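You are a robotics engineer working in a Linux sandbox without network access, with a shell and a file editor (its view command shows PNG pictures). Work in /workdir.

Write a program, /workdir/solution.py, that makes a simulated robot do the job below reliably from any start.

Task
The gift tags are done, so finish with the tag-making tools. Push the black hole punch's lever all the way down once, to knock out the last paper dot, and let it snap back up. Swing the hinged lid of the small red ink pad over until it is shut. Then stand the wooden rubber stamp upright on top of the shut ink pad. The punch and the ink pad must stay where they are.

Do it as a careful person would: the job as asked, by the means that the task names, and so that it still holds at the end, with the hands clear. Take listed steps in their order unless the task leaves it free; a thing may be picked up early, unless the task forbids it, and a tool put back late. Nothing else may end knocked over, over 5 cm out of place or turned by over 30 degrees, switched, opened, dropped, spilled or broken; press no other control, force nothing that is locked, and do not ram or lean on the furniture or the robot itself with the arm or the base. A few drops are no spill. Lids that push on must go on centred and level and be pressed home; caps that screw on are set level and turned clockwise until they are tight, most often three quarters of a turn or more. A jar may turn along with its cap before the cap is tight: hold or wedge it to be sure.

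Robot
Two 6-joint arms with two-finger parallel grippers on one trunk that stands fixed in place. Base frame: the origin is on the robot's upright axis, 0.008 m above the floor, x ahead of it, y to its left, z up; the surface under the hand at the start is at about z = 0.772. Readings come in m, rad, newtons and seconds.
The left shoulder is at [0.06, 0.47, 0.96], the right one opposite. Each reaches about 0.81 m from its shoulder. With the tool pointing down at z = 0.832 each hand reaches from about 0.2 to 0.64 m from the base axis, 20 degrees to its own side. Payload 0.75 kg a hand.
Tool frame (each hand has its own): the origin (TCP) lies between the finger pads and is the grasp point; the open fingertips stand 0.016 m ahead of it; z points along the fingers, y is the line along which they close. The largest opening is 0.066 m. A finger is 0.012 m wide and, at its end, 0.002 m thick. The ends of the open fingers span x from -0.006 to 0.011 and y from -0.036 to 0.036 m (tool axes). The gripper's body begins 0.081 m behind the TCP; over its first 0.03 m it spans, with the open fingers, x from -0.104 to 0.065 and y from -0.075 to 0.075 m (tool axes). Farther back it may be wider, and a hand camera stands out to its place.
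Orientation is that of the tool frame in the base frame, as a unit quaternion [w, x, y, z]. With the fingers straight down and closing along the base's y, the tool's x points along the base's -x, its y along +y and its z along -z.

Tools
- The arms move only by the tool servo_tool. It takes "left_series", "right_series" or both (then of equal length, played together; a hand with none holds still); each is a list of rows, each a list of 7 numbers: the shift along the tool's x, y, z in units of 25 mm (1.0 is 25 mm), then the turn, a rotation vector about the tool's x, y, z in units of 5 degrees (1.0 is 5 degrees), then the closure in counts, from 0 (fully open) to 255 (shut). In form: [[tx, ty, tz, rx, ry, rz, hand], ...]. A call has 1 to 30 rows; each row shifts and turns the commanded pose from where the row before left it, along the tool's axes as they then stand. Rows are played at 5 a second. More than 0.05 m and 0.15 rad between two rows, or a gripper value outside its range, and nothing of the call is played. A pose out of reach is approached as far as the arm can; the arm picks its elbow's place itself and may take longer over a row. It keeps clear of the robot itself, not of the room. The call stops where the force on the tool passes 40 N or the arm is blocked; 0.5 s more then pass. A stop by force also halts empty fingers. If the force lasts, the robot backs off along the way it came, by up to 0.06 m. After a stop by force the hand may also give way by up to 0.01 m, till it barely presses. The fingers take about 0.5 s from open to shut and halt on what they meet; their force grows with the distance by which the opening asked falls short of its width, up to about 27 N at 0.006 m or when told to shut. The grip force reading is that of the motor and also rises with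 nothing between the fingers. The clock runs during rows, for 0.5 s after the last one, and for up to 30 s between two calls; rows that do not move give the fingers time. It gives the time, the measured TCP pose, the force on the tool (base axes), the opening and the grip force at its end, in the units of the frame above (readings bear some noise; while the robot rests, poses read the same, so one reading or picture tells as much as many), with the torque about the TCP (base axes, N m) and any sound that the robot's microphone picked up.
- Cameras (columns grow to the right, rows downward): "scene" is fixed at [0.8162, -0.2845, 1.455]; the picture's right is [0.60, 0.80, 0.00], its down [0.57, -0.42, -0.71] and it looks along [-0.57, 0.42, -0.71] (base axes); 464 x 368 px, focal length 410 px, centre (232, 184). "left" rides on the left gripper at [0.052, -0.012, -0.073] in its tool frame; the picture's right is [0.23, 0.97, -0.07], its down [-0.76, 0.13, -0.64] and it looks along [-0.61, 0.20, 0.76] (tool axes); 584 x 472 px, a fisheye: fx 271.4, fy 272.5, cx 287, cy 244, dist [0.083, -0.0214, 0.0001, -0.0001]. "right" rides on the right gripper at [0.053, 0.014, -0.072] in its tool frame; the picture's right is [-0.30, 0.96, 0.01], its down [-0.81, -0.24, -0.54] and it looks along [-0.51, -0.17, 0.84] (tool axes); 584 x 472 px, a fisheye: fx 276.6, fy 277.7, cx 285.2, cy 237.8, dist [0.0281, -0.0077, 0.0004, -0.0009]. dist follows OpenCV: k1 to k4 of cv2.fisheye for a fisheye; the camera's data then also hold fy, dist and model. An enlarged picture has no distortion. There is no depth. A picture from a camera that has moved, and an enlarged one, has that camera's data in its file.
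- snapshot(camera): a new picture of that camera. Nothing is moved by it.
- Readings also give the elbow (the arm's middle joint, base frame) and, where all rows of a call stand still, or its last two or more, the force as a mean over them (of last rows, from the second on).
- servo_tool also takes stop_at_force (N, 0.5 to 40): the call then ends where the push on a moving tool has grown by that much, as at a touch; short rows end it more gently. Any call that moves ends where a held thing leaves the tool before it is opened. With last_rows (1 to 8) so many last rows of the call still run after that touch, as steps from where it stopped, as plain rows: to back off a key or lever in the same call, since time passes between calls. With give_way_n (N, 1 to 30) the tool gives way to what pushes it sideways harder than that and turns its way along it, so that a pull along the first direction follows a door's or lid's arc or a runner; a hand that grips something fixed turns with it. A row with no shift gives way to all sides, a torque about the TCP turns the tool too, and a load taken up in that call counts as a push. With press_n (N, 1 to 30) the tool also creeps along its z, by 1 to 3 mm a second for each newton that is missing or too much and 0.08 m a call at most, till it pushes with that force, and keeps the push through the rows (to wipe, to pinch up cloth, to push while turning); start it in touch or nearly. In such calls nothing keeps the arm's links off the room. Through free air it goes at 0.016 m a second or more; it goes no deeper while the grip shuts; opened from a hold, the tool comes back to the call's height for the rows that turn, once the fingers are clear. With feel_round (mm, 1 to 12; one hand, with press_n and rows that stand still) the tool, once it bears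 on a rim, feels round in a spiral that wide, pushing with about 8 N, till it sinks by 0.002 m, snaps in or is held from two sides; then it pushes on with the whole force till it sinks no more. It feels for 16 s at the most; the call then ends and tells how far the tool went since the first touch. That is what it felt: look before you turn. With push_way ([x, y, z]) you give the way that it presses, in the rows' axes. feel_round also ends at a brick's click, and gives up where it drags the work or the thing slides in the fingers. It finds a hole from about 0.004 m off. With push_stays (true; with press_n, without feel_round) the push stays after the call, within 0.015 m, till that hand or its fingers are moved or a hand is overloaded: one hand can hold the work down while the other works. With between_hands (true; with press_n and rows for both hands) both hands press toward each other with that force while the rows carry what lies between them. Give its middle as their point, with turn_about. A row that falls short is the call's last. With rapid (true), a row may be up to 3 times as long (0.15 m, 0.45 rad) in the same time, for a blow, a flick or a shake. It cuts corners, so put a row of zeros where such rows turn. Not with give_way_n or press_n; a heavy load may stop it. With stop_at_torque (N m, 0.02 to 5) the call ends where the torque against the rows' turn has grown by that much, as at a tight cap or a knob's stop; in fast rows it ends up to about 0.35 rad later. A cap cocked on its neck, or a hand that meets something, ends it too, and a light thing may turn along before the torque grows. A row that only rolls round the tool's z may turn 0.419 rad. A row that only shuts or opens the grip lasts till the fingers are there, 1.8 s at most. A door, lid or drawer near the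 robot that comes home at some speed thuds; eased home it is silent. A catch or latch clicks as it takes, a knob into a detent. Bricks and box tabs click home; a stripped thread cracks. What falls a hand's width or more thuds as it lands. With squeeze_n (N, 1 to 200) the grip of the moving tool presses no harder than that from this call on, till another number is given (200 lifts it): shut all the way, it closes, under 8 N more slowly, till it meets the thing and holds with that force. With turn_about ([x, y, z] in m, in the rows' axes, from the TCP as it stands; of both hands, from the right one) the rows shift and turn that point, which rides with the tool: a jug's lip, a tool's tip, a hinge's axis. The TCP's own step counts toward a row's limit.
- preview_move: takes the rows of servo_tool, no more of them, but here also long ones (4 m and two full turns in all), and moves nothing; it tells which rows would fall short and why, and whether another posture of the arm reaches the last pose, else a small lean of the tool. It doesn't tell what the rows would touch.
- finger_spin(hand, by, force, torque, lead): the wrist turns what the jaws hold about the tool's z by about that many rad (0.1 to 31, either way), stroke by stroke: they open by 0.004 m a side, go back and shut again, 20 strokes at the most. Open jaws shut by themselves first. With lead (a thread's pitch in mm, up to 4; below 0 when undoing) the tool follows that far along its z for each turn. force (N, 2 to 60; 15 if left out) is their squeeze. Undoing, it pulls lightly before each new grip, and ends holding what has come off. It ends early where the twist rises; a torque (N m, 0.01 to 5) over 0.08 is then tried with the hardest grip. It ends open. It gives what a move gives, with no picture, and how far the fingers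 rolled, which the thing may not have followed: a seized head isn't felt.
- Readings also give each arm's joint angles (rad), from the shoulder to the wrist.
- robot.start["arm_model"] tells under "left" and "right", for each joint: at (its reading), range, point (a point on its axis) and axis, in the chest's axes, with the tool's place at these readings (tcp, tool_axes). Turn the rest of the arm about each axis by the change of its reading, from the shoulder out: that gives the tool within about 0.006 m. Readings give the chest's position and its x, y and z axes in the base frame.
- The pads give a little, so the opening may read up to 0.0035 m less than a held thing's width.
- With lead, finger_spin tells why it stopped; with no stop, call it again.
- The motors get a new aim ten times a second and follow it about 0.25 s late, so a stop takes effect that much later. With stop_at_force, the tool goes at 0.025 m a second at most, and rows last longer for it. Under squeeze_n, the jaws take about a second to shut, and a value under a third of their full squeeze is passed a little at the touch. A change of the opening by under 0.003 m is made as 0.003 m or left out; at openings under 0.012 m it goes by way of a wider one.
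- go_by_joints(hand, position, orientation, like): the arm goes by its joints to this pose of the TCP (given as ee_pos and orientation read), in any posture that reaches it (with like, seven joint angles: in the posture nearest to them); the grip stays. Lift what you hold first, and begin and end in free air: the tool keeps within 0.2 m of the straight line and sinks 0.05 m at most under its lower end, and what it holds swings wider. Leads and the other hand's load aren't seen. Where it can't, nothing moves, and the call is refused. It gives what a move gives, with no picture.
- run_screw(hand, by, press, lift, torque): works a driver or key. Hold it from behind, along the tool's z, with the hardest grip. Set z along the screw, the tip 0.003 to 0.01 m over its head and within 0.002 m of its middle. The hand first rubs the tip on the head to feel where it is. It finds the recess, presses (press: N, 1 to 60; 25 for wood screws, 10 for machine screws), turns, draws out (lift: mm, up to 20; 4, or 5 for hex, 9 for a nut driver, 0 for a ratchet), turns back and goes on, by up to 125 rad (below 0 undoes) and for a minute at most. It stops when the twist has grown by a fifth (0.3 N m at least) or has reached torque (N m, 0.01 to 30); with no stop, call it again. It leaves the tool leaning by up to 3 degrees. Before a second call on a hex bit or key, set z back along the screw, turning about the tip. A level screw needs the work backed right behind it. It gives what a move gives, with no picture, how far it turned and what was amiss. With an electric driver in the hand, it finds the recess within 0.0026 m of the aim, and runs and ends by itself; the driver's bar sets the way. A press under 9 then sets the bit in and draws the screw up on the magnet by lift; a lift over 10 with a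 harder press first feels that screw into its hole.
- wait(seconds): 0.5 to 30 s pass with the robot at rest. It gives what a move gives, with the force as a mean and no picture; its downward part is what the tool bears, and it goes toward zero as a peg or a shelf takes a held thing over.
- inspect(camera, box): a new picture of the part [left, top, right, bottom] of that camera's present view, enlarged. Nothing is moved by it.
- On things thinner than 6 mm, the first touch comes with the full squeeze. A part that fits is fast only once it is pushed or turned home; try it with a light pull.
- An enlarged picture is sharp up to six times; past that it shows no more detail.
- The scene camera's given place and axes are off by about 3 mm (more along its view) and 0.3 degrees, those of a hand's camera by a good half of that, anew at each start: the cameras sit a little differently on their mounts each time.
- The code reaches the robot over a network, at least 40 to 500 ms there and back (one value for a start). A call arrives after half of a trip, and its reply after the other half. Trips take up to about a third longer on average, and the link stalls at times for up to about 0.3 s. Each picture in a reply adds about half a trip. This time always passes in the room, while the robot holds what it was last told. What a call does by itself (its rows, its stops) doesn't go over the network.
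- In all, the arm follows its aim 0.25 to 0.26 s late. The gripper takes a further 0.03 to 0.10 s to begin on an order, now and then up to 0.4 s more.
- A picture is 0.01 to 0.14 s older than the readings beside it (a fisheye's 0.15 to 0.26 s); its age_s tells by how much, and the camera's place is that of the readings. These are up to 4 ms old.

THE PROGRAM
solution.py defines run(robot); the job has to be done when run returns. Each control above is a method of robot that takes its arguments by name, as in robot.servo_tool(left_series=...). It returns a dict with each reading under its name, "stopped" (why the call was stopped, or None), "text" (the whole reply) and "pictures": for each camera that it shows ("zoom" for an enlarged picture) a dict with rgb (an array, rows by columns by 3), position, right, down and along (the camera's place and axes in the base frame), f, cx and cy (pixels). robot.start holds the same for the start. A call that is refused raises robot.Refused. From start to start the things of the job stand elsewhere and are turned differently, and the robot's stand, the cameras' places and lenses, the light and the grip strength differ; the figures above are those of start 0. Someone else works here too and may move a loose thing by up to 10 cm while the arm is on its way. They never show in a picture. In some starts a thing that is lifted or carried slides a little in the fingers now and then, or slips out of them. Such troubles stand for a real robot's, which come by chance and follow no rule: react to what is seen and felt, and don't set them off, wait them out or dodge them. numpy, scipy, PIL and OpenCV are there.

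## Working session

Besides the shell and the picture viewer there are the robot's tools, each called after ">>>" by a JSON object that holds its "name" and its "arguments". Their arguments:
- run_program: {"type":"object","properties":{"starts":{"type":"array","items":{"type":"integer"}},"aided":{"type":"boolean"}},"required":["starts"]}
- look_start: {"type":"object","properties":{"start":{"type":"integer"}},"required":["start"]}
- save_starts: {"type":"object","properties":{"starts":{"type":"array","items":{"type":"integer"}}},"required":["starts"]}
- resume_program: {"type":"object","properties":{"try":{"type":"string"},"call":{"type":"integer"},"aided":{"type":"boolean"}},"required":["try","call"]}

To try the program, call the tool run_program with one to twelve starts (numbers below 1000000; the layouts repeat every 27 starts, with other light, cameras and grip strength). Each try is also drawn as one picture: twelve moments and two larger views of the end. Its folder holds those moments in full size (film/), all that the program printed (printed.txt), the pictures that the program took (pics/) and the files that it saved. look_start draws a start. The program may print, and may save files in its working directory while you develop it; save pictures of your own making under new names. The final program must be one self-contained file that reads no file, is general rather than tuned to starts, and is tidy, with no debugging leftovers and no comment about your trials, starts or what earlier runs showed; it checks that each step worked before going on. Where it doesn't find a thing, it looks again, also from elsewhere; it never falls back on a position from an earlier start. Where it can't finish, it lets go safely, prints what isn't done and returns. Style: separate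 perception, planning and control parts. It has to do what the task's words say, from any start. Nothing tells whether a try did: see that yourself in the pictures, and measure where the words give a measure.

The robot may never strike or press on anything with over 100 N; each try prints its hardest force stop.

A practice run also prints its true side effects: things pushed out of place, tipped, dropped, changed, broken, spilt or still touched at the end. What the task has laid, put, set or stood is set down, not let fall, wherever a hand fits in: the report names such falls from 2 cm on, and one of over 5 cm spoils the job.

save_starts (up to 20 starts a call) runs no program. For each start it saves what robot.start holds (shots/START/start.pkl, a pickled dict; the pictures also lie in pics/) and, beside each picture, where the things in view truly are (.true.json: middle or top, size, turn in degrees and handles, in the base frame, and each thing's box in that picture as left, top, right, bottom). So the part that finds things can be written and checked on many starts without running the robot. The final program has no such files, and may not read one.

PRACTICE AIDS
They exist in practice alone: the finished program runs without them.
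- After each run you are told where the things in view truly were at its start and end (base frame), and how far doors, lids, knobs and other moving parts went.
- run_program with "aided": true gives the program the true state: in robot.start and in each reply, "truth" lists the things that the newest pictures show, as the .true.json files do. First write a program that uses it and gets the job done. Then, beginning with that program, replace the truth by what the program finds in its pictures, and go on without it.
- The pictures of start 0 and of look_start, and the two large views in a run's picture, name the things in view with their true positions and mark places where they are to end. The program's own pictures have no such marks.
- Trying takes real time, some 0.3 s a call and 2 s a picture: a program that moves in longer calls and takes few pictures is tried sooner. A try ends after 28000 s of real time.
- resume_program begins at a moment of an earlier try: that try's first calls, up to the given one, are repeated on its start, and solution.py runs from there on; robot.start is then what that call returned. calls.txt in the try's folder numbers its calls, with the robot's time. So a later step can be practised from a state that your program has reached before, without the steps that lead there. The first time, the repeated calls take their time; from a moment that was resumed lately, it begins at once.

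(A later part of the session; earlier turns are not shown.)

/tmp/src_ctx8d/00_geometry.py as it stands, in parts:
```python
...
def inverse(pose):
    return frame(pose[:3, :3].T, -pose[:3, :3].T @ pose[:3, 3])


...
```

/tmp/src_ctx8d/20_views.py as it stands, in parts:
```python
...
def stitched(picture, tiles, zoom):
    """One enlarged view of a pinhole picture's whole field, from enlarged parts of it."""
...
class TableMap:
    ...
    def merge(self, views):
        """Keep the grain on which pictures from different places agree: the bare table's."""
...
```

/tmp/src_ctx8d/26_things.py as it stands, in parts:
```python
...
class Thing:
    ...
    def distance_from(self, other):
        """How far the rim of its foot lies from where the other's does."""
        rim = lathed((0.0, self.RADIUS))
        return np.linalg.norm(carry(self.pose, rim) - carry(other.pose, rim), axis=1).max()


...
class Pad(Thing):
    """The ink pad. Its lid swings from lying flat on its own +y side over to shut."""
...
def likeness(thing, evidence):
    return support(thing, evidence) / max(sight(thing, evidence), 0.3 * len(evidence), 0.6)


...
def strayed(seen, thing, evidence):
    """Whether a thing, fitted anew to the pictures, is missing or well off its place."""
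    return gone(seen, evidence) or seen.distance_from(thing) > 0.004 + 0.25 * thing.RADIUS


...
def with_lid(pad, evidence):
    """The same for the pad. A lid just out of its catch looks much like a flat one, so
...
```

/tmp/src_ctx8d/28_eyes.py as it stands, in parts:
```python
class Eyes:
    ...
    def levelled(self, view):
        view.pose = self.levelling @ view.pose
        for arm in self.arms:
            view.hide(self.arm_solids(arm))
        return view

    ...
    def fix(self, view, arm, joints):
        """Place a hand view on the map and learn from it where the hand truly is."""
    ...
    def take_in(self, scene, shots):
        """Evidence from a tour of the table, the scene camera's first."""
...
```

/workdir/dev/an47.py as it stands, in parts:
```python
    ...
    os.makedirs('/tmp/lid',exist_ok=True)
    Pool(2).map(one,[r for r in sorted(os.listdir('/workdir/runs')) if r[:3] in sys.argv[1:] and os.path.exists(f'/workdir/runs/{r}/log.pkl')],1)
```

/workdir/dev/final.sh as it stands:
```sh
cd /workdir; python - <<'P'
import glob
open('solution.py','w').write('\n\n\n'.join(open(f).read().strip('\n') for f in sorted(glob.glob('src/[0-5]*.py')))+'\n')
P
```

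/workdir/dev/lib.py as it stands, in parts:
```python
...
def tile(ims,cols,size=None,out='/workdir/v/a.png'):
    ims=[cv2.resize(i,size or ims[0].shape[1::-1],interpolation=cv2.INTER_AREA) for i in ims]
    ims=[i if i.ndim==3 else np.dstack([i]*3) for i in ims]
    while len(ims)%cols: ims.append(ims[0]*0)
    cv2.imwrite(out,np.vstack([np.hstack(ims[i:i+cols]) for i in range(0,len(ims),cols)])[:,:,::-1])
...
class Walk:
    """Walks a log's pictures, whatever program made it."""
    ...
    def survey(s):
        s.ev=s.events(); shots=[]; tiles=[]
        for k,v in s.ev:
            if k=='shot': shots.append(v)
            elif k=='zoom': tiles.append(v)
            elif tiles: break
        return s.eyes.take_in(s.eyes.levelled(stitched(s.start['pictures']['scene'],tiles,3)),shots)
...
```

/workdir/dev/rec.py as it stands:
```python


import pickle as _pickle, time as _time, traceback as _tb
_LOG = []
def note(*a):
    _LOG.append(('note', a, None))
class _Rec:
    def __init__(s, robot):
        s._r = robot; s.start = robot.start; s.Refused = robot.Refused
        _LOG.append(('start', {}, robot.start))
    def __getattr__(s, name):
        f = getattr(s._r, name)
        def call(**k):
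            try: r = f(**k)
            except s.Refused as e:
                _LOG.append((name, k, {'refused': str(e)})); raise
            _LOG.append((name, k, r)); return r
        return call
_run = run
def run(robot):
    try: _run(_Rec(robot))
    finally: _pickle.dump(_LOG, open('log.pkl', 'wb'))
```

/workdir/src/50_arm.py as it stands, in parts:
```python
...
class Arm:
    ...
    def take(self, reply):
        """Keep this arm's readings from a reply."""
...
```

```bash
cd /workdir && cp solution.py /tmp/solution_9a.py && cp -r src /tmp/src_ctx9a && cat src/26_things.py
```

```text
@dataclass(frozen=True, eq=False)
class Thing:
    """A thing as it lies: its pose, its size against the usual one, and how far its
    hinged part is swung. Its own axes start under its middle, x along its longer side."""

    pose: np.ndarray
    size: float = 1.0
    swing: float = 0.0
    cue, two_faced, spread = "black", False, 1.0

    @property
    def place(self):
        return self.pose[:3, 3]

    def point(self, own_point):
        return carry(self.pose, self.size * np.asarray(own_point))

    def layers(self):
        return [(cue, self.point(solid)) for cue, solid in self.build()]

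    def solids(self):
        return [solid for _, solid in self.layers()]

    def changed(self, values):
        """The thing shifted and turned about its middle by values[:6], resized and swung."""
        middle = frame(np.eye(3), self.point(self.MIDDLE))
        pose = nudged(middle, values[:6]) @ inverse(middle) @ self.pose
        return replace(self, pose=pose, size=float(np.clip(self.size + values[6], 0.9, 1.1)),
                       swing=float(np.clip(self.swing + values[7], 0.0, self.FULL_SWING)))

    def ways_to_lie(self, height):
        return [self]

    def twins(self):
        """The poses in which the thing looks just the same."""
        return [self, replace(self, pose=self.pose @ frame(turn(np.pi * UP), 0.0))][:1 + self.two_faced]

    def clear_of(self, others):
        return all(np.linalg.norm((self.place - other.place)[:2]) > 0.85 * (self.RADIUS + other.RADIUS)
                   for other in others)

    def distance_from(self, other):
        """How far the rim of its foot lies from where the other's does."""
        rim = lathed((0.0, self.RADIUS))
        return np.linalg.norm(carry(self.pose, rim) - carry(other.pose, rim), axis=1).max()


class Punch(Thing):
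    """The hole punch. Its lever swings down from rest, with the handle towards its own -y."""

    NAME, RADIUS, HEIGHTS, CONVINCING = "hole punch", 0.05, (0.012, 0.045), 0.2
    MIDDLE = np.array([0.0, 0.0, 0.03])
    PIVOT, HANDLE = np.array([0.0, 0.0275, 0.033]), np.array([0.0, -0.035, 0.0685])
    FULL_SWING = np.radians(16)
    BASE = rounded_block(0.0545, (-0.05, 0.05), (0.0, 0.015), 0.007)
    HEAD = rounded_block(0.0495, (0.0, 0.04), (0.01, 0.034), 0.005)
    LEVER = np.array([[side * half_width, y, z] for side in (1, -1) for half_width, y, z in (
        (50.5, 28, 33), (50.5, 33, 37), (50.5, -10, 60), (50.5, -30, 66), (50, -42, 69), (45, -48.6, 68))]) / 1000

    def build(self):
        return [("black", part) for part in (self.BASE, self.HEAD, carry(hinged(self.PIVOT, self.swing), self.LEVER))]

    def handle(self, swing):
        return self.point(carry(hinged(self.PIVOT, swing), self.HANDLE))


class Pad(Thing):
    """The ink pad. Its lid swings from lying flat on its own +y side over to shut."""

    NAME, RADIUS, HEIGHTS, CONVINCING = "ink pad", 0.026, (0.015,), 0.3
    MIDDLE = np.array([0.0, 0.0, 0.01])
    PIVOT, TOP = np.array([0.0, 0.0288, 0.0128]), np.array([0.0, 0.0, 0.019])
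    FULL_SWING = np.pi
    CASE = rounded_block(0.037, (-0.0255, 0.0255), (0.0, 0.012), 0.004)
    FELT = block((-0.032, 0.032), (-0.02125, 0.02125), (0.0128, 0.0155))
    LID_SIDE, LID_START, LID_END, LID_GAP = 0.037, 0.0315, 0.083, 0.0066
    LID = rounded_block(LID_SIDE, (LID_START, LID_END), (LID_GAP, 0.0128), 0.004)

    @property
    def cue(self):
        return "red" if self.swing < 2 else "black"

    @property
    def spread(self):
        """How much more there is to see of it than when it is shut."""
        return np.interp(self.swing, [0.0, self.FULL_SWING], [2.0, 1.0])

    @property
    def shut(self):
        return self.swing > self.FULL_SWING - 0.12

    two_faced = shut

    @property
    def caught(self):
        """Whether the lid lies flat, where a catch holds it."""
        return self.swing < 0.15

    def build(self):
        return [("black", self.CASE), ("red", self.FELT), ("black", carry(hinged(self.PIVOT, self.swing), self.LID))]

    def ways_to_lie(self, height):
        swings = [] if self.caught else np.linspace(0, self.FULL_SWING, 3)
        return [self] + [replace(self, swing=swing) for swing in swings if abs(swing - self.swing) > 0.6]


class Stamp(Thing):
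    """The rubber stamp: a wooden block with a turned neck and knob."""

    NAME, RADIUS, HEIGHTS, CONVINCING = "rubber stamp", 0.018, (0.014, 0.064), 0.52
    cue, two_faced = "wood", True
    MIDDLE, NECK, KNOB = 0.035 * UP, 0.037 * UP, 0.064 * UP
    KNOB_WIDTH, FULL_SWING = 0.0305, 0.0
    PARTS = [block((-0.031, 0.031), (-0.016, 0.016), (0.003, 0.0205)),
             lathed((0.0205, 0.0095), (0.042, 0.00775)),
             lathed((0.042, 0.00775), (0.052, 0.011)),
             lathed((0.052, 0.011), (0.060, 0.0145), (0.066, 0.01525), (0.072, 0.01275), (0.0775, 0.00775))]

    def build(self):
        return [("wood", part) for part in self.PARTS]

    @property
    def tilt(self):
        return np.arccos(np.clip(self.pose[2, 2], -1, 1))

    @property
    def lies(self):
        return bool(self.tilt > 0.6)

    def ways_to_lie(self, height):
        """As it is, and on the table: upright, on its long side, on its short side."""
        rests = (([0, 0, 0], 0.0), ([np.pi / 2, 0, 0], 0.016), ([0, 1.89, 0], 0.036))
        return [self] + [replace(self, pose=frame(turn(tip), [*self.place[:2], height + lift])) for tip, lift in rests]


# The first steps of a fit: shift, turn, size and swing. A zero holds that value fixed.
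SLIDING = np.array([0.002, 0.002, 0, 0, 0, 0.05, 0, 0])
TUMBLING = np.array([0.002, 0.002, 0.002, 0.05, 0.05, 0.05, 0, 0])
SWINGING = np.array([0, 0, 0, 0, 0, 0, 0, 0.06])


def scorer(thing, evidence, with_edges):
    """A measure of how well things like this one, and near it, explain the pictures."""
    areas = np.array([each.judge(thing.layers())[1] for each in evidence]) + 300

    def score(trial):
        layers = trial.layers()
        total, _, _, edges = np.array([each.judge(layers, with_edges) for each in evidence]).T
        return np.mean(total / areas + 0.7 * edges)

    return score


def fit(thing, evidence, freedom, fine=True):
    """The thing moved, as far as it has the freedom, to where it suits the pictures best."""
    score = scorer(thing, evidence, with_edges=fine)
    values, _ = climb(lambda values: score(thing.changed(values)), np.zeros(8),
                      freedom * (1 if fine else 4), halvings=3 if fine else 2)
    return thing.changed(values)


def support(thing, evidence):
    """Up to 1 for each picture: how fully it shows the thing's looks on it and not round it."""
    layers, middle = thing.layers(), thing.point(thing.MIDDLE)
    swollen = [(layers[0][0], middle + (solid - middle) * 1.4) for _, solid in layers]
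    total, area, _, _ = np.array([each.judge(layers) for each in evidence]).T
    wider, wider_area, _, _ = np.array([each.judge(swollen + layers) for each in evidence]).T
    return np.sum(0.65 * total / area - 0.35 * (wider - total) / np.maximum(wider_area - area, 0.5 * area))


def sight(thing, evidence):
    """Up to 1 for each picture: how much it shows of the place where the thing should be."""
    return sum(shown / area for _, area, shown, _ in (each.judge(thing.layers()) for each in evidence))


def likeness(thing, evidence):
    return support(thing, evidence) / max(sight(thing, evidence), 0.3 * len(evidence), 0.6)


def conviction(thing, evidence):
    """Grows with each picture that shows the thing well, and falls with each that does not."""
    return thing.spread * (support(thing, evidence) - 0.8 * thing.CONVINCING * max(sight(thing, evidence), 1.0))


def doubtful(thing, evidence):
    return sight(thing, evidence) > 0.6 and likeness(thing, evidence) < thing.CONVINCING


def gone(thing, evidence):
    """Whether the pictures show the thing's place without the thing."""
    return sight(thing, evidence) > 0.6 and likeness(thing, evidence) < 0.6 * thing.CONVINCING


def strayed(seen, thing, evidence):
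    """Whether a thing, fitted anew to the pictures, is missing or well off its place."""
    return gone(seen, evidence) or seen.distance_from(thing) > 0.004 + 0.25 * thing.RADIUS


def likely_places(like, evidence, count):
    """The places on the table over which most pictures show a blob of this thing's colour."""
    cells = evidence[0].table.cells[50:510:4, 40:-40:4] * [1, 1, 0]
    votes = np.mean([each.votes_at(like.cue, cells + like.point(height * UP) * UP)
                     for each in evidence for height in like.HEIGHTS], axis=0)
    radius = like.RADIUS / 0.004
    blobs = blur(votes, radius / 2) - 0.7 * blur(votes, 1.5 * radius)
    peaks = blobs == cv2.dilate(blobs, np.ones((int(radius) * 2 + 1,) * 2))
    return cells[peaks][np.argsort(-blobs[peaks])[:count]]


def lookalikes(evidence):
    """The map's cells on which pictures, with the job's things masked, show anything of the stamp's colour."""
    votes = np.array([each.votes_at(Stamp.cue, each.table.cells) for each in evidence])
    return np.uint8((votes > 0).sum(axis=0) > np.maximum(0.5 * (votes < 0).sum(axis=0), 1))


def best_of(rivals, evidence, freedom):
    """Of several guesses at one thing in one place, the one that can be fitted best."""
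    first = rivals[0]
    rivals = sorted((fit(thing, evidence, freedom, fine=False) for thing in rivals), key=scorer(first, evidence, False))
    return max((fit(thing, evidence, freedom) for thing in [first] + rivals[-2:]), key=scorer(first, evidence, True))


def search(like, evidence, taken):
    """The best match, anywhere but where the taken things are, for a thing that lies the way this one does."""
    found = [fit(like, evidence, SLIDING, fine=False)]
    for place in likely_places(like, evidence, 6):
        x, y, _ = place - like.point(like.MIDDLE)
        trials = [like.changed([x, y, 0, 0, 0, yaw, 0, 0]) for yaw in np.arange(16) * np.pi / 8]
        found.append(fit(max(trials, key=scorer(trials[0], evidence, False)), evidence, SLIDING, fine=False))
    best = max(found, key=lambda thing: (thing.clear_of(taken), conviction(thing, evidence)))
    return best_of([best.changed([0, 0, 0, 0, 0, yaw, 0, 0]) for yaw in np.arange(4) * np.pi / 2], evidence, SLIDING)


def most_convincing(found, like, evidence, taken, strictness=1.0):
    best = max(found, key=lambda thing: (thing.clear_of(taken), conviction(thing, evidence)))
    best = min(best.twins(), key=like.distance_from)
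    return best if best.clear_of(taken) and likeness(best, evidence) > strictness * best.CONVINCING else None


def find(like, evidence, taken):
    """The thing as the pictures show it now, or None where they do not show it."""
    found = [search(way, evidence, taken) for way in like.ways_to_lie(evidence[0].table.height)]
    return most_convincing(found, like, evidence, taken)


def find_fallen(stamp, evidence, taken):
    """The same for a stamp that may have been dropped, and so may lie on the pad or lean against it."""
    heights = evidence[0].table.height + np.array([0.0, Pad.TOP[2]])
    resting = [search(way, evidence, taken) for height in heights for way in stamp.ways_to_lie(height)[1:]]
    leaning = [fit(fit(each, evidence, TUMBLING, fine=False), evidence, TUMBLING) for each in resting]
    resting, leaning = (max(found, key=lambda each: conviction(each, evidence)) for found in (resting, leaning))
    score = scorer(resting, evidence, True)
    best = leaning if score(leaning) > 1.15 * score(resting) else resting
    return most_convincing([best], stamp, evidence, taken, strictness=0.8)


def with_size(thing, evidence):
    """The thing at the size that the pictures show."""
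    trials = [fit(replace(thing, size=size), evidence, SLIDING) for size in np.linspace(0.94, 1.06, 7)]
    return max(trials, key=scorer(thing, evidence, True))


def with_swing(thing, evidence):
    """The thing, close to where it was, with its hinged part as the pictures show it."""
    swings = np.linspace(0, thing.FULL_SWING, int(thing.FULL_SWING / 0.4) + 2)
    return best_of([thing] + [replace(thing, swing=swing) for swing in swings], evidence, SLIDING + SWINGING)


def with_lid(pad, evidence):
    """The same for the pad. A lid just out of its catch looks much like a flat one, so
    a caught lid is taken to have stayed so, and for a freed one the two are compared."""
    best = with_swing(pad, evidence)
    if best.swing > 0.45:
        return best
    swings = [0.0] if pad.caught else [0.0, 0.24, 0.32, 0.4]
    trials = [fit(replace(start, swing=swing), evidence, SLIDING) for start in (pad, best) for swing in swings]
    return max(trials, key=scorer(pad, evidence, True))


def in_hand(stamp, hand, evidence):
    """The held stamp, which may have slid in the fingers or swung between them."""
    swung = [replace(stamp, pose=hand @ frame(turn([0, angle, 0]), 0.0) @ inverse(hand) @ stamp.pose)
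             for angle in (0.0, 0.4, -0.4, 0.9, -0.9)]
    return best_of(swung, evidence, TUMBLING)
```

```bash
cd /workdir && cat dev/lib.py; cat dev/dbg.py; cat src/28_eyes.py
```

```text
import glob,pickle,sys,time,json
for f in sorted(glob.glob('/workdir/src/*.py')): exec(compile(open(f).read(),f,'exec'))
np.set_printoptions(precision=2,suppress=True,linewidth=190)
def load(run): return pickle.load(open(f'/workdir/runs/{run}/log.pkl','rb'))
class FakeRobot:
    def __init__(s,start): s.start=start
def truth(st):
    T={}
    for c in ['scene','left','right']:
        for t in json.load(open(f'/workdir/shots/{st}/pics/000_{c}.true.json'))['things']: T[t['name']]=t
    return T
def tile(ims,cols,size=None,out='/workdir/v/a.png'):
    ims=[cv2.resize(i,size or ims[0].shape[1::-1],interpolation=cv2.INTER_AREA) for i in ims]
    ims=[i if i.ndim==3 else np.dstack([i]*3) for i in ims]
    while len(ims)%cols: ims.append(ims[0]*0)
    cv2.imwrite(out,np.vstack([np.hstack(ims[i:i+cols]) for i in range(0,len(ims),cols)])[:,:,::-1])
def crop(e,th,cue=None,n=200,zoom=1.4,extra=()):
    v=getattr(e,'view',e); P=[v.project(s) for s in th.solids()]
    A=np.vstack(P);c=(A.max(0)+A.min(0))/2;S=n/(np.ptp(A,axis=0).max()*zoom)
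    src=v.rgb if cue is None else np.dstack([(e.cues[cue]*v.shown*1.27+128).astype(np.uint8)]*3)
    im=cv2.warpAffine(src,np.c_[np.eye(2)*S,n/2-c*S],(n,n),flags=cv2.INTER_CUBIC)
    for q in P: cv2.polylines(im,[cv2.convexHull(np.round((q-c)*S+n/2).astype(np.int32))],True,(0,255,0),1)
    for q in extra: cv2.polylines(im,[cv2.convexHull(np.round((v.project(q)-c)*S+n/2).astype(np.int32))],True,(255,255,0),1)
    return im
def true_things(st):
    T=truth(st); z=T['rubber stamp']['foot_top_z'][0]; out={}
    for kind,tn in((Punch,'hole punch'),(Pad,'red ink pad'),(Stamp,'rubber stamp')):
        t=T.get(tn,{'centre':[.482,.23],'yaw':-39}); out[kind]=kind(frame(turn(np.radians(t['yaw'])*UP),[*t['centre'][:2],z]))
    return z,out
def arms_of(st):
    start=pickle.load(open(f'/workdir/shots/{st}/start.pkl','rb')); return [Arm(FakeRobot(start),s) for s in SIDES]
class Replay:
    class Refused(Exception): pass
    def __init__(s,run): s.L=[l for l in load(run) if l[0]!='note']; s.start=s.L[0][2]; s.i=0
    def __getattr__(s,name):
        def call(**k):
            s.i+=1
            if s.i>=len(s.L) or s.L[s.i][0]!=name: raise StopIteration(f'replay diverged at {s.i}')
            r=s.L[s.i][2]
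            if 'refused' in r: raise s.Refused(r['refused'])
            return r
        return call
def sub(p,*pairs):
    s=open(p).read()
    for a,b in pairs:
        assert s.count(a)==1,(p,a,s.count(a)); s=s.replace(a,b)
    open(p,'w').write(s)
class Walk:
    """Walks a log's pictures, whatever program made it."""
    Refused=Exception
    def __init__(s,run):
        s.A=load(run); s.start=s.A[0][2]; s.k=0; s.i=0; s.job=Job(s); s.eyes=s.job.eyes; s.notes=[]
    def snapshot(s,**k): return s.cur
    inspect=snapshot
    def events(s):
        for l in s.A[1:]:
            if l[0]=='note': s.notes.append(l[1]); yield 'note',l[1]; continue
            s.i+=1; s.cur=l[2]
            if 'left_ee_pos' in l[2]:
                for a in s.job.arms: a.take(l[2])
                yield 'move',l
            elif l[0]=='snapshot' and l[1]['camera']!='scene': yield 'shot',s.eyes.shoot(s.job.arms[l[1]['camera']=='right'])
            elif l[0]=='inspect': yield 'zoom',View(l[2]['pictures']['zoom'])
    def survey(s):
        s.ev=s.events(); shots=[]; tiles=[]
        for k,v in s.ev:
            if k=='shot': shots.append(v)
            elif k=='zoom': tiles.append(v)
            elif tiles: break
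        return s.eyes.take_in(s.eyes.levelled(stitched(s.start['pictures']['scene'],tiles,3)),shots)
    def looks(s):
        """(arm, evidence) for each later hand shot with its close-ups"""
        shot=None; z=[]
        for k,v in s.ev:
            if k=='zoom': z.append(s.eyes.levelled(v))
            elif k=='shot': shot=v; z=[]; s.eyes.fix(*v); s.hand=s.eyes.hand_pose(v[1]); s.opening=v[1].opening
            elif k=='move' and shot:
                if 0<len(z)<=2: yield shot[1],s.eyes.weigh([shot[0]]+z[:1])+[Evidence(v,s.eyes.table) for v in z[1:]]
                shot=None
def wrapped(angle, period=2*np.pi): return (angle+period/2)%period-period/2

def _wrap(cls, name, fn):
    old = getattr(cls, name)
    def new(self, *a, **k):
        r = old(self, *a, **k); fn(self, r, *a, **k); return r
    setattr(cls, name, new)
_wrap(Job, 'glide', lambda j, r, arm, poses, *a, **k: note('glide', arm.side, poses[-1], j.eyes.hand_pose(arm), arm.push))
_wrap(Job, 'approach', lambda j, r, kind, plan: note('plan', kind.NAME, [(m.arm.side, round(m.merit, 2), m.path.args) if isinstance(m, Move) else m for m in r], {k.NAME: (t.pose, t.size, t.swing) for k, t in j.things.items()}))
_wrap(Arm, 'follow', lambda a, r, *x, **k: note('follow', a.side, a.shortfall(), a.push))
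_wrap(Eyes, 'fix', lambda e, r, v, arm, q: note('fix', arm.side, len(r[0]) if r else 0))
for _n in ('survey', 'press_lever', 'pinch_lid', 'swing_lid', 'shut_lid', 'move_stamp'):
    _wrap(Job, _n, lambda j, r, *a, _n=_n: note('done', _n, {k.NAME: (t.pose, t.size, t.swing) for k, t in j.things.items()}))
_wrap(Job, 'last_look', lambda j, r, arm, kind: note('last', kind.NAME[-5:], round(r.distance_from(j.things[kind]) * 1000, 1)))
_wrap(Planner, 'rocking', lambda *a: print('ROCK'))
class Eyes:
    """Takes the pictures and gives them their places in the map's axes."""

    def __init__(self, robot, arms):
        self.robot, self.arms = robot, arms
        pictures = robot.start["pictures"]
        self.scene = View(pictures["scene"])
        self.levelling = np.eye(4)
        self.mounts = {arm: inverse(arm.read_pose) @ View(pictures[arm.side]).pose for arm in arms}
        self.calibration = Calibration(self.scene.pose[:3, 3])
        self.table, self.calibrated = None, False

    def hand_pose(self, arm):
        return self.calibration.true_pose(arm.linkage, arm.joints)

    def arm_solids(self, arm):
        return arm.linkage.solids(arm.joints, arm.opening, self.hand_pose(arm))

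    def enlarged(self, box):
        return View(self.robot.inspect(camera="scene", box=[int(edge) for edge in box])["pictures"]["zoom"])

    def levelled(self, view):
        view.pose = self.levelling @ view.pose
        for arm in self.arms:
            view.hide(self.arm_solids(arm))
        return view

    def overview(self):
        """All of the table that the scene camera sees, three times enlarged."""
        size = np.array(self.scene.shown.shape[::-1])
        pixels = self.scene.project(block(np.linspace(0.25, 0.72, 24), np.linspace(-0.45, 0.45, 46), [TABLE_GUESS]))
        corners = block(*np.linspace(0, size * 2 / 3 - 3, 3).T, [0])[:, :2]
        tiles = [self.enlarged([*low, *(low + size / 3 + 3)]) for low in corners
                 if np.all((pixels > low) & (pixels < low + size / 3), axis=1).sum() > 5]
        return self.levelled(stitched(self.robot.start["pictures"]["scene"], tiles, 3))

    def close_ups(self, places, margin):
        """The scene camera's enlarged view round these places; none if they are outside its field."""
        points = carry(inverse(self.levelling), places)[:, None] + lathed((0.0, margin), (0.07, margin / 2))
        pixels = np.clip(self.scene.project(points.reshape(-1, 3)), 0, self.scene.shown.shape[::-1])
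        if np.ptp(pixels, axis=0).min() < 20:
            return []
        return [self.levelled(self.enlarged([*pixels.min(axis=0), *pixels.max(axis=0)]))]

    def shoot(self, arm):
        """A hand camera's view with the fingers masked, its arm, and the arm's posture."""
        view = View(self.robot.snapshot(camera=arm.side)["pictures"][arm.side])
        view.pose = self.mounts[arm]
        fingers = [edge_points(finger_solid(sign, arm.opening), 0.01) for sign in (1, -1)]
        view.hide(fingers, 3 if self.calibrated else 10)
        view.pose = self.hand_pose(arm) @ self.mounts[arm]
        others = [solid for other in self.arms if other is not arm for solid in self.arm_solids(other)[2:]]
        view.hide([solid for solid in others if carry(inverse(view.pose), solid)[:, 2].min() > 0], 3)
        return view, arm, arm.joints

    def fix(self, view, arm, joints):
        """Place a hand view on the map and learn from it where the hand truly is."""
        view.pose = expected = self.calibration.true_pose(arm.linkage, joints) @ self.mounts[arm]
        matches = self.table.locate(view)
        if matches and self.calibration.learn(arm.linkage, joints, view.pose @ inverse(self.mounts[arm])):
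            return matches
        view.pose = expected
        return None

    def draw_map(self, scene, height, shots):
        """Start the map and the calibration afresh; gives the sightings of the table."""
        self.table, self.calibration = TableMap(height, scene), Calibration(scene.pose[:3, 3])
        fixes = [(shot, self.fix(*shot)) for shot in shots]
        if {arm for (_, arm, _), matches in fixes if matches} != set(self.arms):
            raise Trouble("the hand cameras do not recognise the table top")
        return [(view, *matches) for (view, _, _), matches in fixes if matches]

    def calibrate(self, scene, shots):
        """Find the cameras' mounts, the table's height and the arms' errors from a survey."""
        for arm in self.arms:
            self.mounts[arm] = true_mount([view for view, owner, _ in shots if owner is arm], self.mounts[arm])
        correction = level_scene_camera(scene, TABLE_GUESS, self.draw_map(scene, TABLE_GUESS, shots))
        self.levelling, scene.pose = correction @ self.levelling, correction @ scene.pose
        self.draw_map(scene, TABLE_GUESS, shots)
        eye = scene.pose[2, 3]
        self.draw_map(scene, eye + (TABLE_GUESS - eye) / self.calibration.scale, shots)
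        self.calibrated = True

    def take_in(self, scene, shots):
        """Evidence from a tour of the table, the scene camera's first."""
        if self.calibrated:
            for shot in shots:
                self.fix(*shot)
        else:
            self.calibrate(scene, shots)
        return self.weigh([scene] + [view for view, _, _ in shots])

    def weigh(self, views):
        self.table.merge(views)
        return [Evidence(view, self.table) for view in views]

    def look(self, arm, place):
        """Evidence from this arm's camera, and from the scene camera round a place."""
        shot = self.shoot(arm)
        close_ups = self.close_ups([place], 0.1)
        self.fix(*shot)
        return self.weigh([shot[0]] + close_ups)

    def look_round(self, places):
        """Evidence from the scene camera alone, over these places and well round them."""
        return [Evidence(view, self.table) for view in self.close_ups(places, 0.14)]
```

View /workdir/runs/066_start2724/film.png

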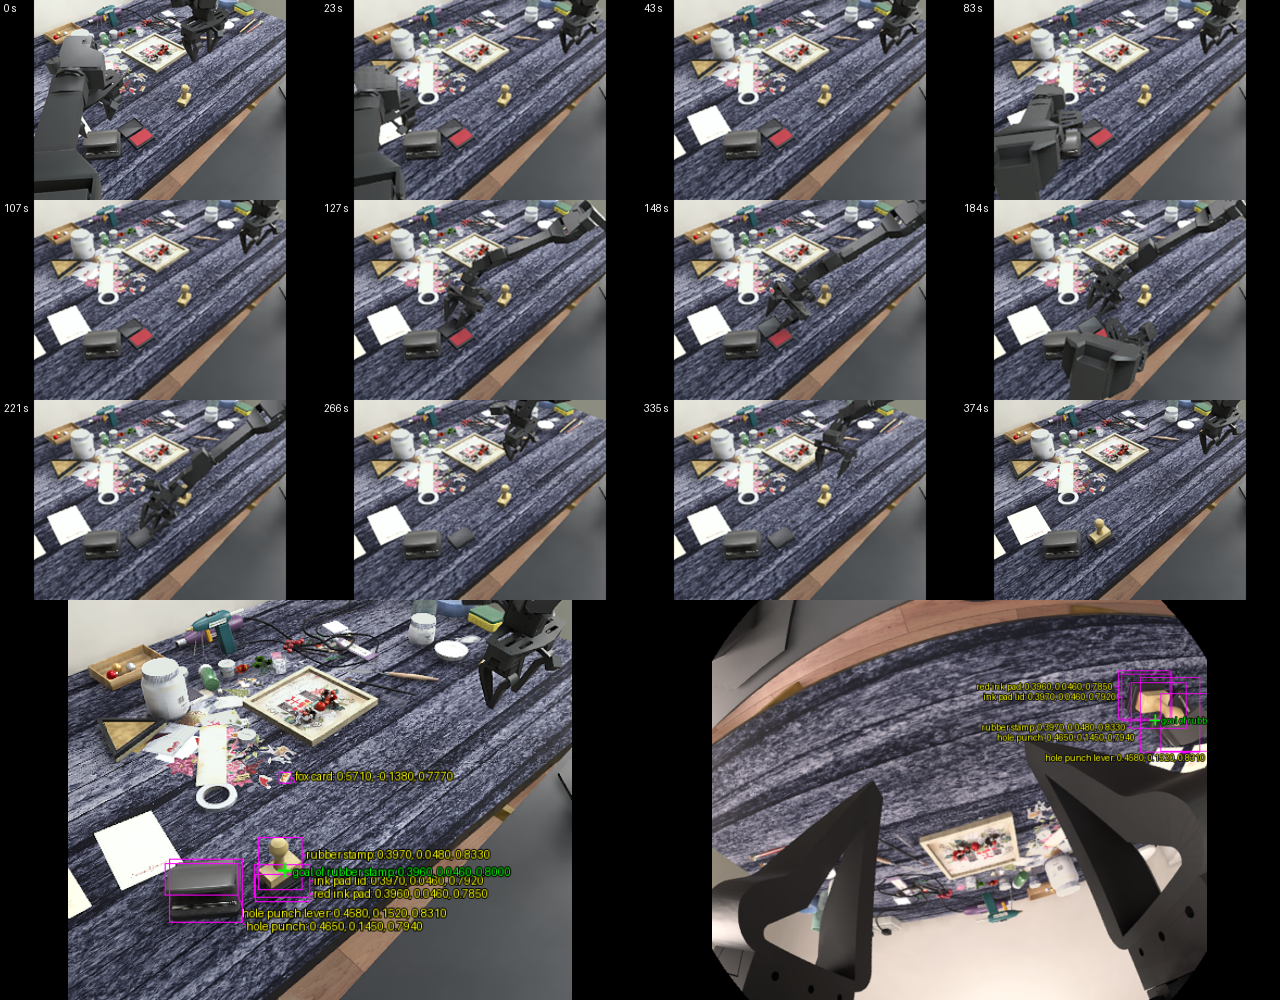

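```bash
cd /workdir && cat dev/mk.sh; cat dev/an41.py; bash dev/mk.sh dev/dbg.py; ls runs/*/log.pkl | tail -40
```

```text
cd /workdir; cat src/[0-5]*.py "$@" dev/rec.py > solution.py
import sys; sys.path.insert(0,'/workdir/dev')
from lib import *
import os
from multiprocessing import Pool
def one(run):
    w=Walk(run); ev=w.survey(); N=[l[1] for l in w.A if l[0]=='note']; low={True:[(9,'')],False:[(9,'')]}
    j=w.job; j.tour=lambda:(); tk=j.eyes.take_in; j.eyes.take_in=lambda:ev; j.survey()
    ref=[n for n in N if n[0]=='done'][0][2]; dev=max(min(t.distance_from(k(*ref[k.NAME])) for t in j.things[k].twins()) for k in j.things)
    for arm,ev in w.looks():
        p=[n for n in w.notes[-3:] if n[0]=='plan']
        if len(ev)==3 and p:
            wide=[ev[0],ev[2]]
            for k in (Punch,Stamp,Pad):
                t=k(*p[-1][-1][k.NAME]); e=ev[:2] if k.NAME==p[-1][1] else wide
                if sight(t,e)>0.6 or k.NAME==p[-1][1]: low.setdefault(k.NAME==p[-1][1],[]).append((round(float(likeness(t,e)/k.CONVINCING),1),k.NAME[-3:]))
                wide=[e.without(t) for e in wide]
    return '%s d%.0f %s%s %s%s'%(run[9:],dev*1000,*min(low[True]),*min(low[False]))
if __name__=='__main__':
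    print(' | '.join(Pool(2).map(one,[r for r in sorted(os.listdir('/workdir/runs')) if r[:3] in sys.argv[1:]],1)))
runs/049_start35/log.pkl
runs/050_start35/log.pkl
runs/051_start108/log.pkl
runs/051_start109/log.pkl
runs/051_start110/log.pkl
runs/051_start111/log.pkl
runs/051_start112/log.pkl
runs/051_start113/log.pkl
runs/051_start114/log.pkl
runs/051_start115/log.pkl
runs/051_start117/log.pkl
runs/052_start113/log.pkl
runs/052_start118/log.pkl
runs/052_start119/log.pkl
runs/052_start120/log.pkl
runs/052_start121/log.pkl
runs/052_start122/log.pkl
runs/052_start123/log.pkl
runs/052_start124/log.pkl
runs/053_start125/log.pkl
runs/053_start126/log.pkl
runs/053_start127/log.pkl
runs/053_start128/log.pkl
runs/053_start129/log.pkl
runs/053_start130/log.pkl
runs/053_start131/log.pkl
runs/053_start132/log.pkl
runs/053_start133/log.pkl
runs/053_start161/log.pkl
runs/054_start130/log.pkl
runs/055_start130/log.pkl
runs/058_start2715/log.pkl
runs/063_start2715/log.pkl
runs/063_start2719/log.pkl
runs/063_start2720/log.pkl
runs/063_start2723/log.pkl
runs/064_start2720/log.pkl
runs/064_start2723/log.pkl
runs/065_start2720/log.pkl
runs/065_start2723/log.pkl
```

>>> {"name": "run_program", "arguments": {"starts": [2724,2730], "aided": true}}

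```text
start 2724: the program ran to its end; ended at 370 s after 188 calls; force stops 0; side effects: none; picture: runs/067_start2724/film.png
truly, at the start (base frame, m): hole punch lever middle [0.458, 0.152, 0.831], turned to -0.0 degrees (shut 0.0, open 16.0); ink pad lid middle [0.452, 0.039, 0.787], turned to -0.0 degrees (shut 0.0, open 180.0); rubber stamp middle [0.406, -0.189, 0.816], turned 105.0 degrees; red ink pad middle [0.396, 0.045, 0.785], turned -97.0 degrees; hole punch middle [0.465, 0.145, 0.794], turned -133.0 degrees; fox card middle [0.571, -0.138, 0.777], turned -68.0 degrees; greeting card middle [0.63, 0.163, 0.777], turned -105.0 degrees; paper hat cutout middle [0.591, -0.102, 0.778], turned 127.0 degrees; patterned paper sheet middle [0.654, 0.335, 0.777], its own corners [[0.599, 0.409, 0.777], [0.579, 0.281, 0.777], [0.708, 0.261, 0.777], [0.728, 0.389, 0.777]], 100% lying open; frosted paper sprig middle [0.616, -0.168, 0.777], turned 41.0 degrees; plywood sledge shape middle [0.631, -0.077, 0.779], turned 65.0 degrees; paper poinsettia middle [0.634, -0.074, 0.777], turned 58.0 degrees; paper deer cutout middle [0.638, -0.188, 0.778], turned 19.0 degrees; paper baubles cutout middle [0.643, -0.113, 0.778], turned -135.0 degrees; foam tape roll middle [0.624, -0.009, 0.781], turned -95.0 degrees; paper poinsettia middle [0.652, -0.06, 0.777], turned -19.0 degrees
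truly, at the end (base frame, m): hole punch lever middle [0.458, 0.152, 0.831], turned to -0.0 degrees (shut 0.0, open 16.0); ink pad lid middle [0.396, 0.048, 0.792], turned to 180.0 degrees (shut 0.0, open 180.0); rubber stamp middle [0.394, 0.05, 0.833], turned 82.0 degrees; red ink pad middle [0.394, 0.048, 0.785], turned -99.0 degrees; fox card middle [0.571, -0.138, 0.777], turned -68.0 degrees; hole punch middle [0.465, 0.145, 0.794], turned -133.0 degrees
truly, parts that move: hole punch lever turns from 0 (shut) to 16 (open) degrees: -0 at the start, -0 to 16 on the way, -0 at the end; ink pad lid turns from 0 (shut) to 180 (open) degrees: -0 at the start, -0 to 180 on the way, 180 at the end
Trouble: the ink pad has shifted.
Done: the punch was pressed once, and the stamp stands on the shut ink pad.

start 2730: the program ran to its end; ended at 459 s after 187 calls; force stops 0; side effects: none; picture: runs/067_start2730/film.png
truly, at the start (base frame, m): hole punch lever middle [0.507, 0.183, 0.846], turned to -0.0 degrees (shut 0.0, open 16.0); ink pad lid middle [0.458, 0.106, 0.799], turned to -0.0 degrees (shut 0.0, open 180.0); rubber stamp middle [0.458, -0.244, 0.827], turned -143.0 degrees; red ink pad middle [0.434, 0.055, 0.796], turned -25.0 degrees; fox card middle [0.559, -0.131, 0.789], turned -179.0 degrees; paper hat cutout middle [0.621, -0.054, 0.789], turned 144.0 degrees; frosted paper sprig middle [0.649, -0.128, 0.788], turned 40.0 degrees; paper deer cutout middle [0.67, -0.149, 0.789], turned 17.0 degrees; plywood sledge shape middle [0.665, -0.037, 0.791], turned 64.0 degrees; paper baubles cutout middle [0.677, -0.074, 0.79], turned -137.0 degrees; paper poinsettia middle [0.668, -0.035, 0.788], turned 57.0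 degrees; hole punch middle [0.517, 0.18, 0.807], turned -105.0 degrees; foam tape roll middle [0.66, 0.031, 0.793], turned -96.0 degrees; paper poinsettia middle [0.687, -0.021, 0.789], turned -20.0 degrees; paper poinsettia middle [0.699, -0.044, 0.789], turned -7.0 degrees; small paper poinsettia middle [0.707, -0.065, 0.789], turned 82.0 degrees
truly, at the end (base frame, m): hole punch lever middle [0.507, 0.183, 0.846], turned to -0.0 degrees (shut 0.0, open 16.0); ink pad lid middle [0.435, 0.054, 0.803], turned to 180.0 degrees (shut 0.0, open 180.0); rubber stamp middle [0.434, 0.054, 0.845], turned 156.0 degrees; red ink pad middle [0.434, 0.053, 0.796], turned -24.0 degrees; hole punch middle [0.517, 0.18, 0.807], turned -105.0 degrees; fox card middle [0.559, -0.131, 0.789], turned -179.0 degrees; clear wrapper middle [0.598, -0.453, 0.794], its own corners [[0.564, -0.446, 0.788], [0.569, -0.471, 0.788], [0.631, -0.454, 0.788], [0.628, -0.439, 0.789]], 72% lying open
truly, parts that move: hole punch lever turns from 0 (shut) to 16 (open) degrees: -0 at the start, -0 to 16 on the way, -0 at the end; ink pad lid turns from 0 (shut) to 180 (open) degrees: -0 at the start, -0 to 180 on the way, 180 at the end
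Trouble: the ink pad has shifted.
Done: the punch was pressed once, and the stamp stands on the shut ink pad.
```

```bash
cd /workdir && bash dev/final.sh && cat > dev/an60.py <<'E'
import sys; sys.path.insert(0,'/workdir/dev')
from lib import *
import os
from multiprocessing import Pool
def after_swing(run):
    w=Walk(run); ev=w.survey()
    shots=[];tiles=[];pad=None; shot=None; z=[]
    for k,v in w.ev:
        if pad is None:
            if k=='note' and v[0]=='done' and v[1]=='swing_lid':
                pad=replace(Pad(*v[2]['ink pad']),swing=np.pi)
            elif k=='zoom': z.append(w.eyes.levelled(v))
            elif k=='shot': shot=v; z=[]; w.eyes.fix(*v)
            elif k=='move' and shot:
                if 0<len(z)<=2: w.eyes.table.merge([shot[0]]+z[:1])
                shot=None
            continue
        if k=='shot': shots.append(v)
        elif k=='zoom': tiles.append(v)
        elif tiles: break
        if k=='move': last=v
    if pad is None or not tiles: return None
    for a in w.job.arms: a.take(last[2])
    ev=w.eyes.take_in(w.eyes.levelled(stitched(w.start['pictures']['scene'],tiles,3)),shots)
    return w,pad,ev
def one(run):
    try: r=after_swing(run)
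    except Exception as e: return run+' '+repr(e)
    if r is None: return run+' none'
    w,pad,ev=r
    seen=with_lid(pad,ev); d=inverse(pad.pose)@seen.pose
    return '%s d%.1f xy %s yaw %.0f swing %.2f like %.2f strayed %s'%(run,seen.distance_from(pad)*1000,d[:2,3]*1000,np.degrees(np.arctan2(d[1,0],d[0,0])),seen.swing,likeness(seen,ev),strayed(seen,pad,ev))
if __name__=='__main__':
    print('\n'.join(Pool(2).map(one,[r for r in sorted(os.listdir('/workdir/runs')) if r[:3] in sys.argv[1:] and os.path.exists(f'/workdir/runs/{r}/log.pkl')],1)))
E
export OMP_NUM_THREADS=1 OPENBLAS_NUM_THREADS=1; time python dev/an60.py 067 058 053 052
```

```text
052_start113 d3.2 xy [-2.    1.06] yaw 2 swing 3.14 like 0.64 strayed False
052_start118 d1.0 xy [ 0.32 -0.98] yaw 0 swing 3.14 like 0.66 strayed False
052_start119 d0.9 xy [0.06 0.24] yaw 1 swing 3.14 like 0.63 strayed False
052_start120 d1.5 xy [0.29 1.49] yaw -0 swing 3.14 like 0.68 strayed False
052_start121 d3.7 xy [2.85 0.98] yaw 1 swing 3.14 like 0.67 strayed False
052_start122 d52.9 xy [0.08 0.9 ] yaw 178 swing 3.14 like 0.54 strayed True
052_start123 d54.6 xy [1.49 2.24] yaw -179 swing 3.14 like 0.57 strayed True
052_start124 d4.3 xy [-0.61 -2.22] yaw 4 swing 3.14 like 0.58 strayed False
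053_start125 d1.0 xy [1.   0.07] yaw 0 swing 3.14 like 0.51 strayed False
053_start126 d7.0 xy [-2.72 -4.23] yaw -4 swing 3.14 like 0.63 strayed False
053_start127 d2.0 xy [ 0.43 -1.44] yaw -1 swing 3.14 like 0.59 strayed False
053_start128 d6.0 xy [-1.58 -4.24] yaw 3 swing 3.14 like 0.68 strayed False
053_start129 d1.4 xy [-0.63 -0.92] yaw -1 swing 3.14 like 0.64 strayed False
053_start130 d2.6 xy [ 0.8  -0.78] yaw -3 swing 3.14 like 0.66 strayed False
053_start131 d3.9 xy [ 0.56 -3.67] yaw -0 swing 3.14 like 0.62 strayed False
053_start132 d1.3 xy [-0.17 -0.77] yaw -1 swing 3.14 like 0.63 strayed False
053_start133 d1.7 xy [-1.2   0.93] yaw -0 swing 3.14 like 0.55 strayed False
053_start161 d0.6 xy [-0.    0.25] yaw 1 swing 3.14 like 0.58 strayed False
058_start2715 d2.2 xy [ 1.54 -0.43] yaw 1 swing 3.14 like 0.63 strayed False
067_start2724 d174.2 xy [-110.37   58.98] yaw 146 swing 2.89 like 0.27 strayed True
067_start2730 d52.5 xy [0.45 0.22] yaw -179 swing 3.14 like 0.61 strayed True
real	3m51.252s
user	7m19.802s
sys	0m2.185s
```

```bash
cd /workdir && ls -t dev | head -20; sed -n 1,200p src/24_cues.py | grep -n "def without" -A14; ls runs/066_start2726/pics | tr '\n' ' '; cut -c1-110 runs/066_start2726/calls.txt | sed -n 50,100p
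```

```text
an60.py
x_off.py
an51.py
an50.py
an49.py
an48.py
an47.py
an46.py
an45.py
lib.py
mem.py
an44.py
an35.py
an43.py
an42.py
final.sh
an41.py
an40.py
an39.py
an38.py
63:    def without(self, thing):
64-        """The same evidence, less the pixels that a thing which is already found may fill."""
65-        rest = copy(self)
66-        rest.view = copy(self.view)
67-        rest.view.shown = self.view.shown.copy()
68-        rest.view.hide(thing.solids())
69-        return rest
70-
71-    def votes_at(self, cue, cells):
72-        return sample(self.cues[cue] * self.view.shown, by_strips(self.view.project, cells))
73-
74-    def judge(self, layers, with_edges=False):
75-        """Paint (cue, solid) layers into the view, one over the other. Gives the cues' sum
76-        over them, their area, the part of it that tells anything, and how well they lie on edges."""
77-        outlines = [cv2.convexHull(self.view.project(solid).astype(np.float32))[:, 0] for _, solid in layers]
000_left.json 000_left.png 000_right.json 000_right.png 000_scene.json 000_scene.png 008_left.json 008_left.png 010_left.json 010_left.png 013_left.json 013_left.png 015_left.json 015_left.png 020_right.json 020_right.png 022_right.json 022_right.png 025_right.json 025_right.png 027_right.json 027_right.png 030_zoom.json 030_zoom.png 031_zoom.json 031_zoom.png 032_zoom.json 032_zoom.png 033_zoom.json 033_zoom.png 035_zoom.json 035_zoom.png 036_zoom.json 036_zoom.png 039_left.json 039_left.png 040_zoom.json 040_zoom.png 041_zoom.json 041_zoom.png 046_left.json 046_left.png 047_zoom.json 047_zoom.png 063_left.json 063_left.png 064_zoom.json 064_zoom.png 068_left.json 068_left.png 069_zoom.json 069_zoom.png 070_zoom.json 070_zoom.png 075_left.json 075_left.png 076_zoom.json 076_zoom.png 093_left.json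 093_left.png 094_zoom.json 094_zoom.png 098_left.json 098_left.png 099_zoom.json 099_zoom.png 105_left.json 105_left.png 108_left.json 108_left.png 110_left.json 110_left.png 112_left.json 112_left.png 116_right.json 116_right.png 118_right.json 118_right.png 121_right.json 121_right.png 123_right.json 123_right.png 125_zoom.json 125_zoom.png 126_zoom.json 126_zoom.png 127_zoom.json 127_zoom.png 128_zoom.json 128_zoom.png 129_zoom.json 129_zoom.png 130_zoom.json 130_zoom.png 133_left.json 133_left.png 134_zoom.json 134_zoom.png 135_zoom.json 135_zoom.png 138_right.json 138_right.png 146_left.json 146_left.png 147_zoom.json 147_zoom.png 155_left.json 155_left.png 156_zoom.json 156_zoom.png 172_left.json 172_left.png 175_left.json 175_left.png 177_left.json 177_left.png 179_left.json 179_left.png 182_right.json 182_right.png 185_right.json 185_right.png 187_right.json 187_right.png 189_right.json 189_right.png 191_zoom.json 191_zoom.png 192_zoom.json 192_zoom.png 193_zoom.json 193_zoom.png 194_zoom.json 194_zoom.png 195_zoom.json 195_zoom.png 196_zoom.json 196_zoom.png 199_left.json 199_left.png 201_left.json 201_left.png 203_left.json 203_left.png 205_left.json 205_left.png 208_right.json 208_right.png 211_right.json 211_right.png 213_right.json 213_right.png 215_right.json 215_right.png 217_zoom.json 217_zoom.png 218_zoom.json 218_zoom.png 219_zoom.json 219_zoom.png 220_zoom.json 220_zoom.png 221_zoom.json 221_zoom.png 222_zoom.json 222_zoom.png 225_right.json 225_right.png 226_zoom.json 226_zoom.png 227_zoom.json 227_zoom.png 229_right.json 229_right.png 230_zoom.json 230_zoom.png 232_right.json 232_right.png 233_zoom.json 233_zoom.png 237_right.json 237_right.png 238_zoom.json 238_zoom.png 246_right.json 246_right.png 247_zoom.json 247_zoom.png 249_zoom.json 249_zoom.png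 50 110.5 s inspect
51 130.3 s servo_tool
52 132.7 s servo_tool
53 133.1 s snapshot
54 133.6 s inspect
55 134.6 s inspect
56 136.8 s servo_tool
57 139.7 s servo_tool
58 141.3 s servo_tool
59 141.6 s snapshot
60 142.3 s inspect
61 144.6 s servo_tool
62 146.2 s servo_tool
63 147.9 s servo_tool
64 149.9 s servo_tool
65 151.5 s servo_tool
66 153.2 s servo_tool
67 154.8 s servo_tool
68 156.2 s servo_tool
69 163.1 s servo_tool
70 164.9 s servo_tool
71 166.6 s servo_tool
72 168.1 s servo_tool
73 172.7 s servo_tool
74 173.0 s snapshot
75 173.5 s inspect
76 176.6 s servo_tool
77 178.2 s servo_tool
78 178.6 s snapshot
79 179.1 s inspect
80 183.7 s servo_tool
81 190.9 s servo_tool
82 194.2 s servo_tool
83 198.0 s servo_tool
84 198.5 s snapshot
85 202.0 s servo_tool
86 202.4 s snapshot
87 205.8 s servo_tool
88 206.1 s snapshot
89 210.8 s servo_tool
90 211.1 s snapshot
91 214.5 s servo_tool
92 218.3 s servo_tool
93 218.8 s snapshot
94 222.5 s servo_tool
95 222.8 s snapshot
96 226.2 s servo_tool
97 226.6 s snapshot
98 231.2 s servo_tool
99 231.5 s snapshot
100 234.8 s servo_tool
```

```bash
cd /workdir && cat dev/an50.py; python - <<'E'
import sys; sys.path.insert(0,'/workdir/dev')
from lib import *
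d='/workdir/runs/066_start2726/pics/'
tile([cv2.imread(d+n+'.png')[:,:,::-1] for n in ['069_zoom','099_zoom','134_zoom','068_left','098_left','133_left']],3,(480,390))
E
```

```text
import sys; sys.path.insert(0,'/workdir/dev')
from lib import *
from multiprocessing import Pool
def one(f):
    d=pickle.load(open(f,'rb')); a=with_lid(d['pad0'],d['survey'])
    return [a.swing,a.distance_from(d['pad0'])*100,with_lid(replace(d['pad0'],swing=.35),d['survey']).swing,with_lid(replace(d['pad0'],swing=.35),d['pre']).swing,with_lid(d['pad'],d['post']).swing]
if __name__=='__main__':
    R=np.array(Pool(2).map(one,sorted(glob.glob('/tmp/lid/*')),1))
    for i,n in enumerate(('survey','dist.1mm','survey flat?','pre flat?','post')): print(n,*(R[:,i]*100).round().astype(int))
```

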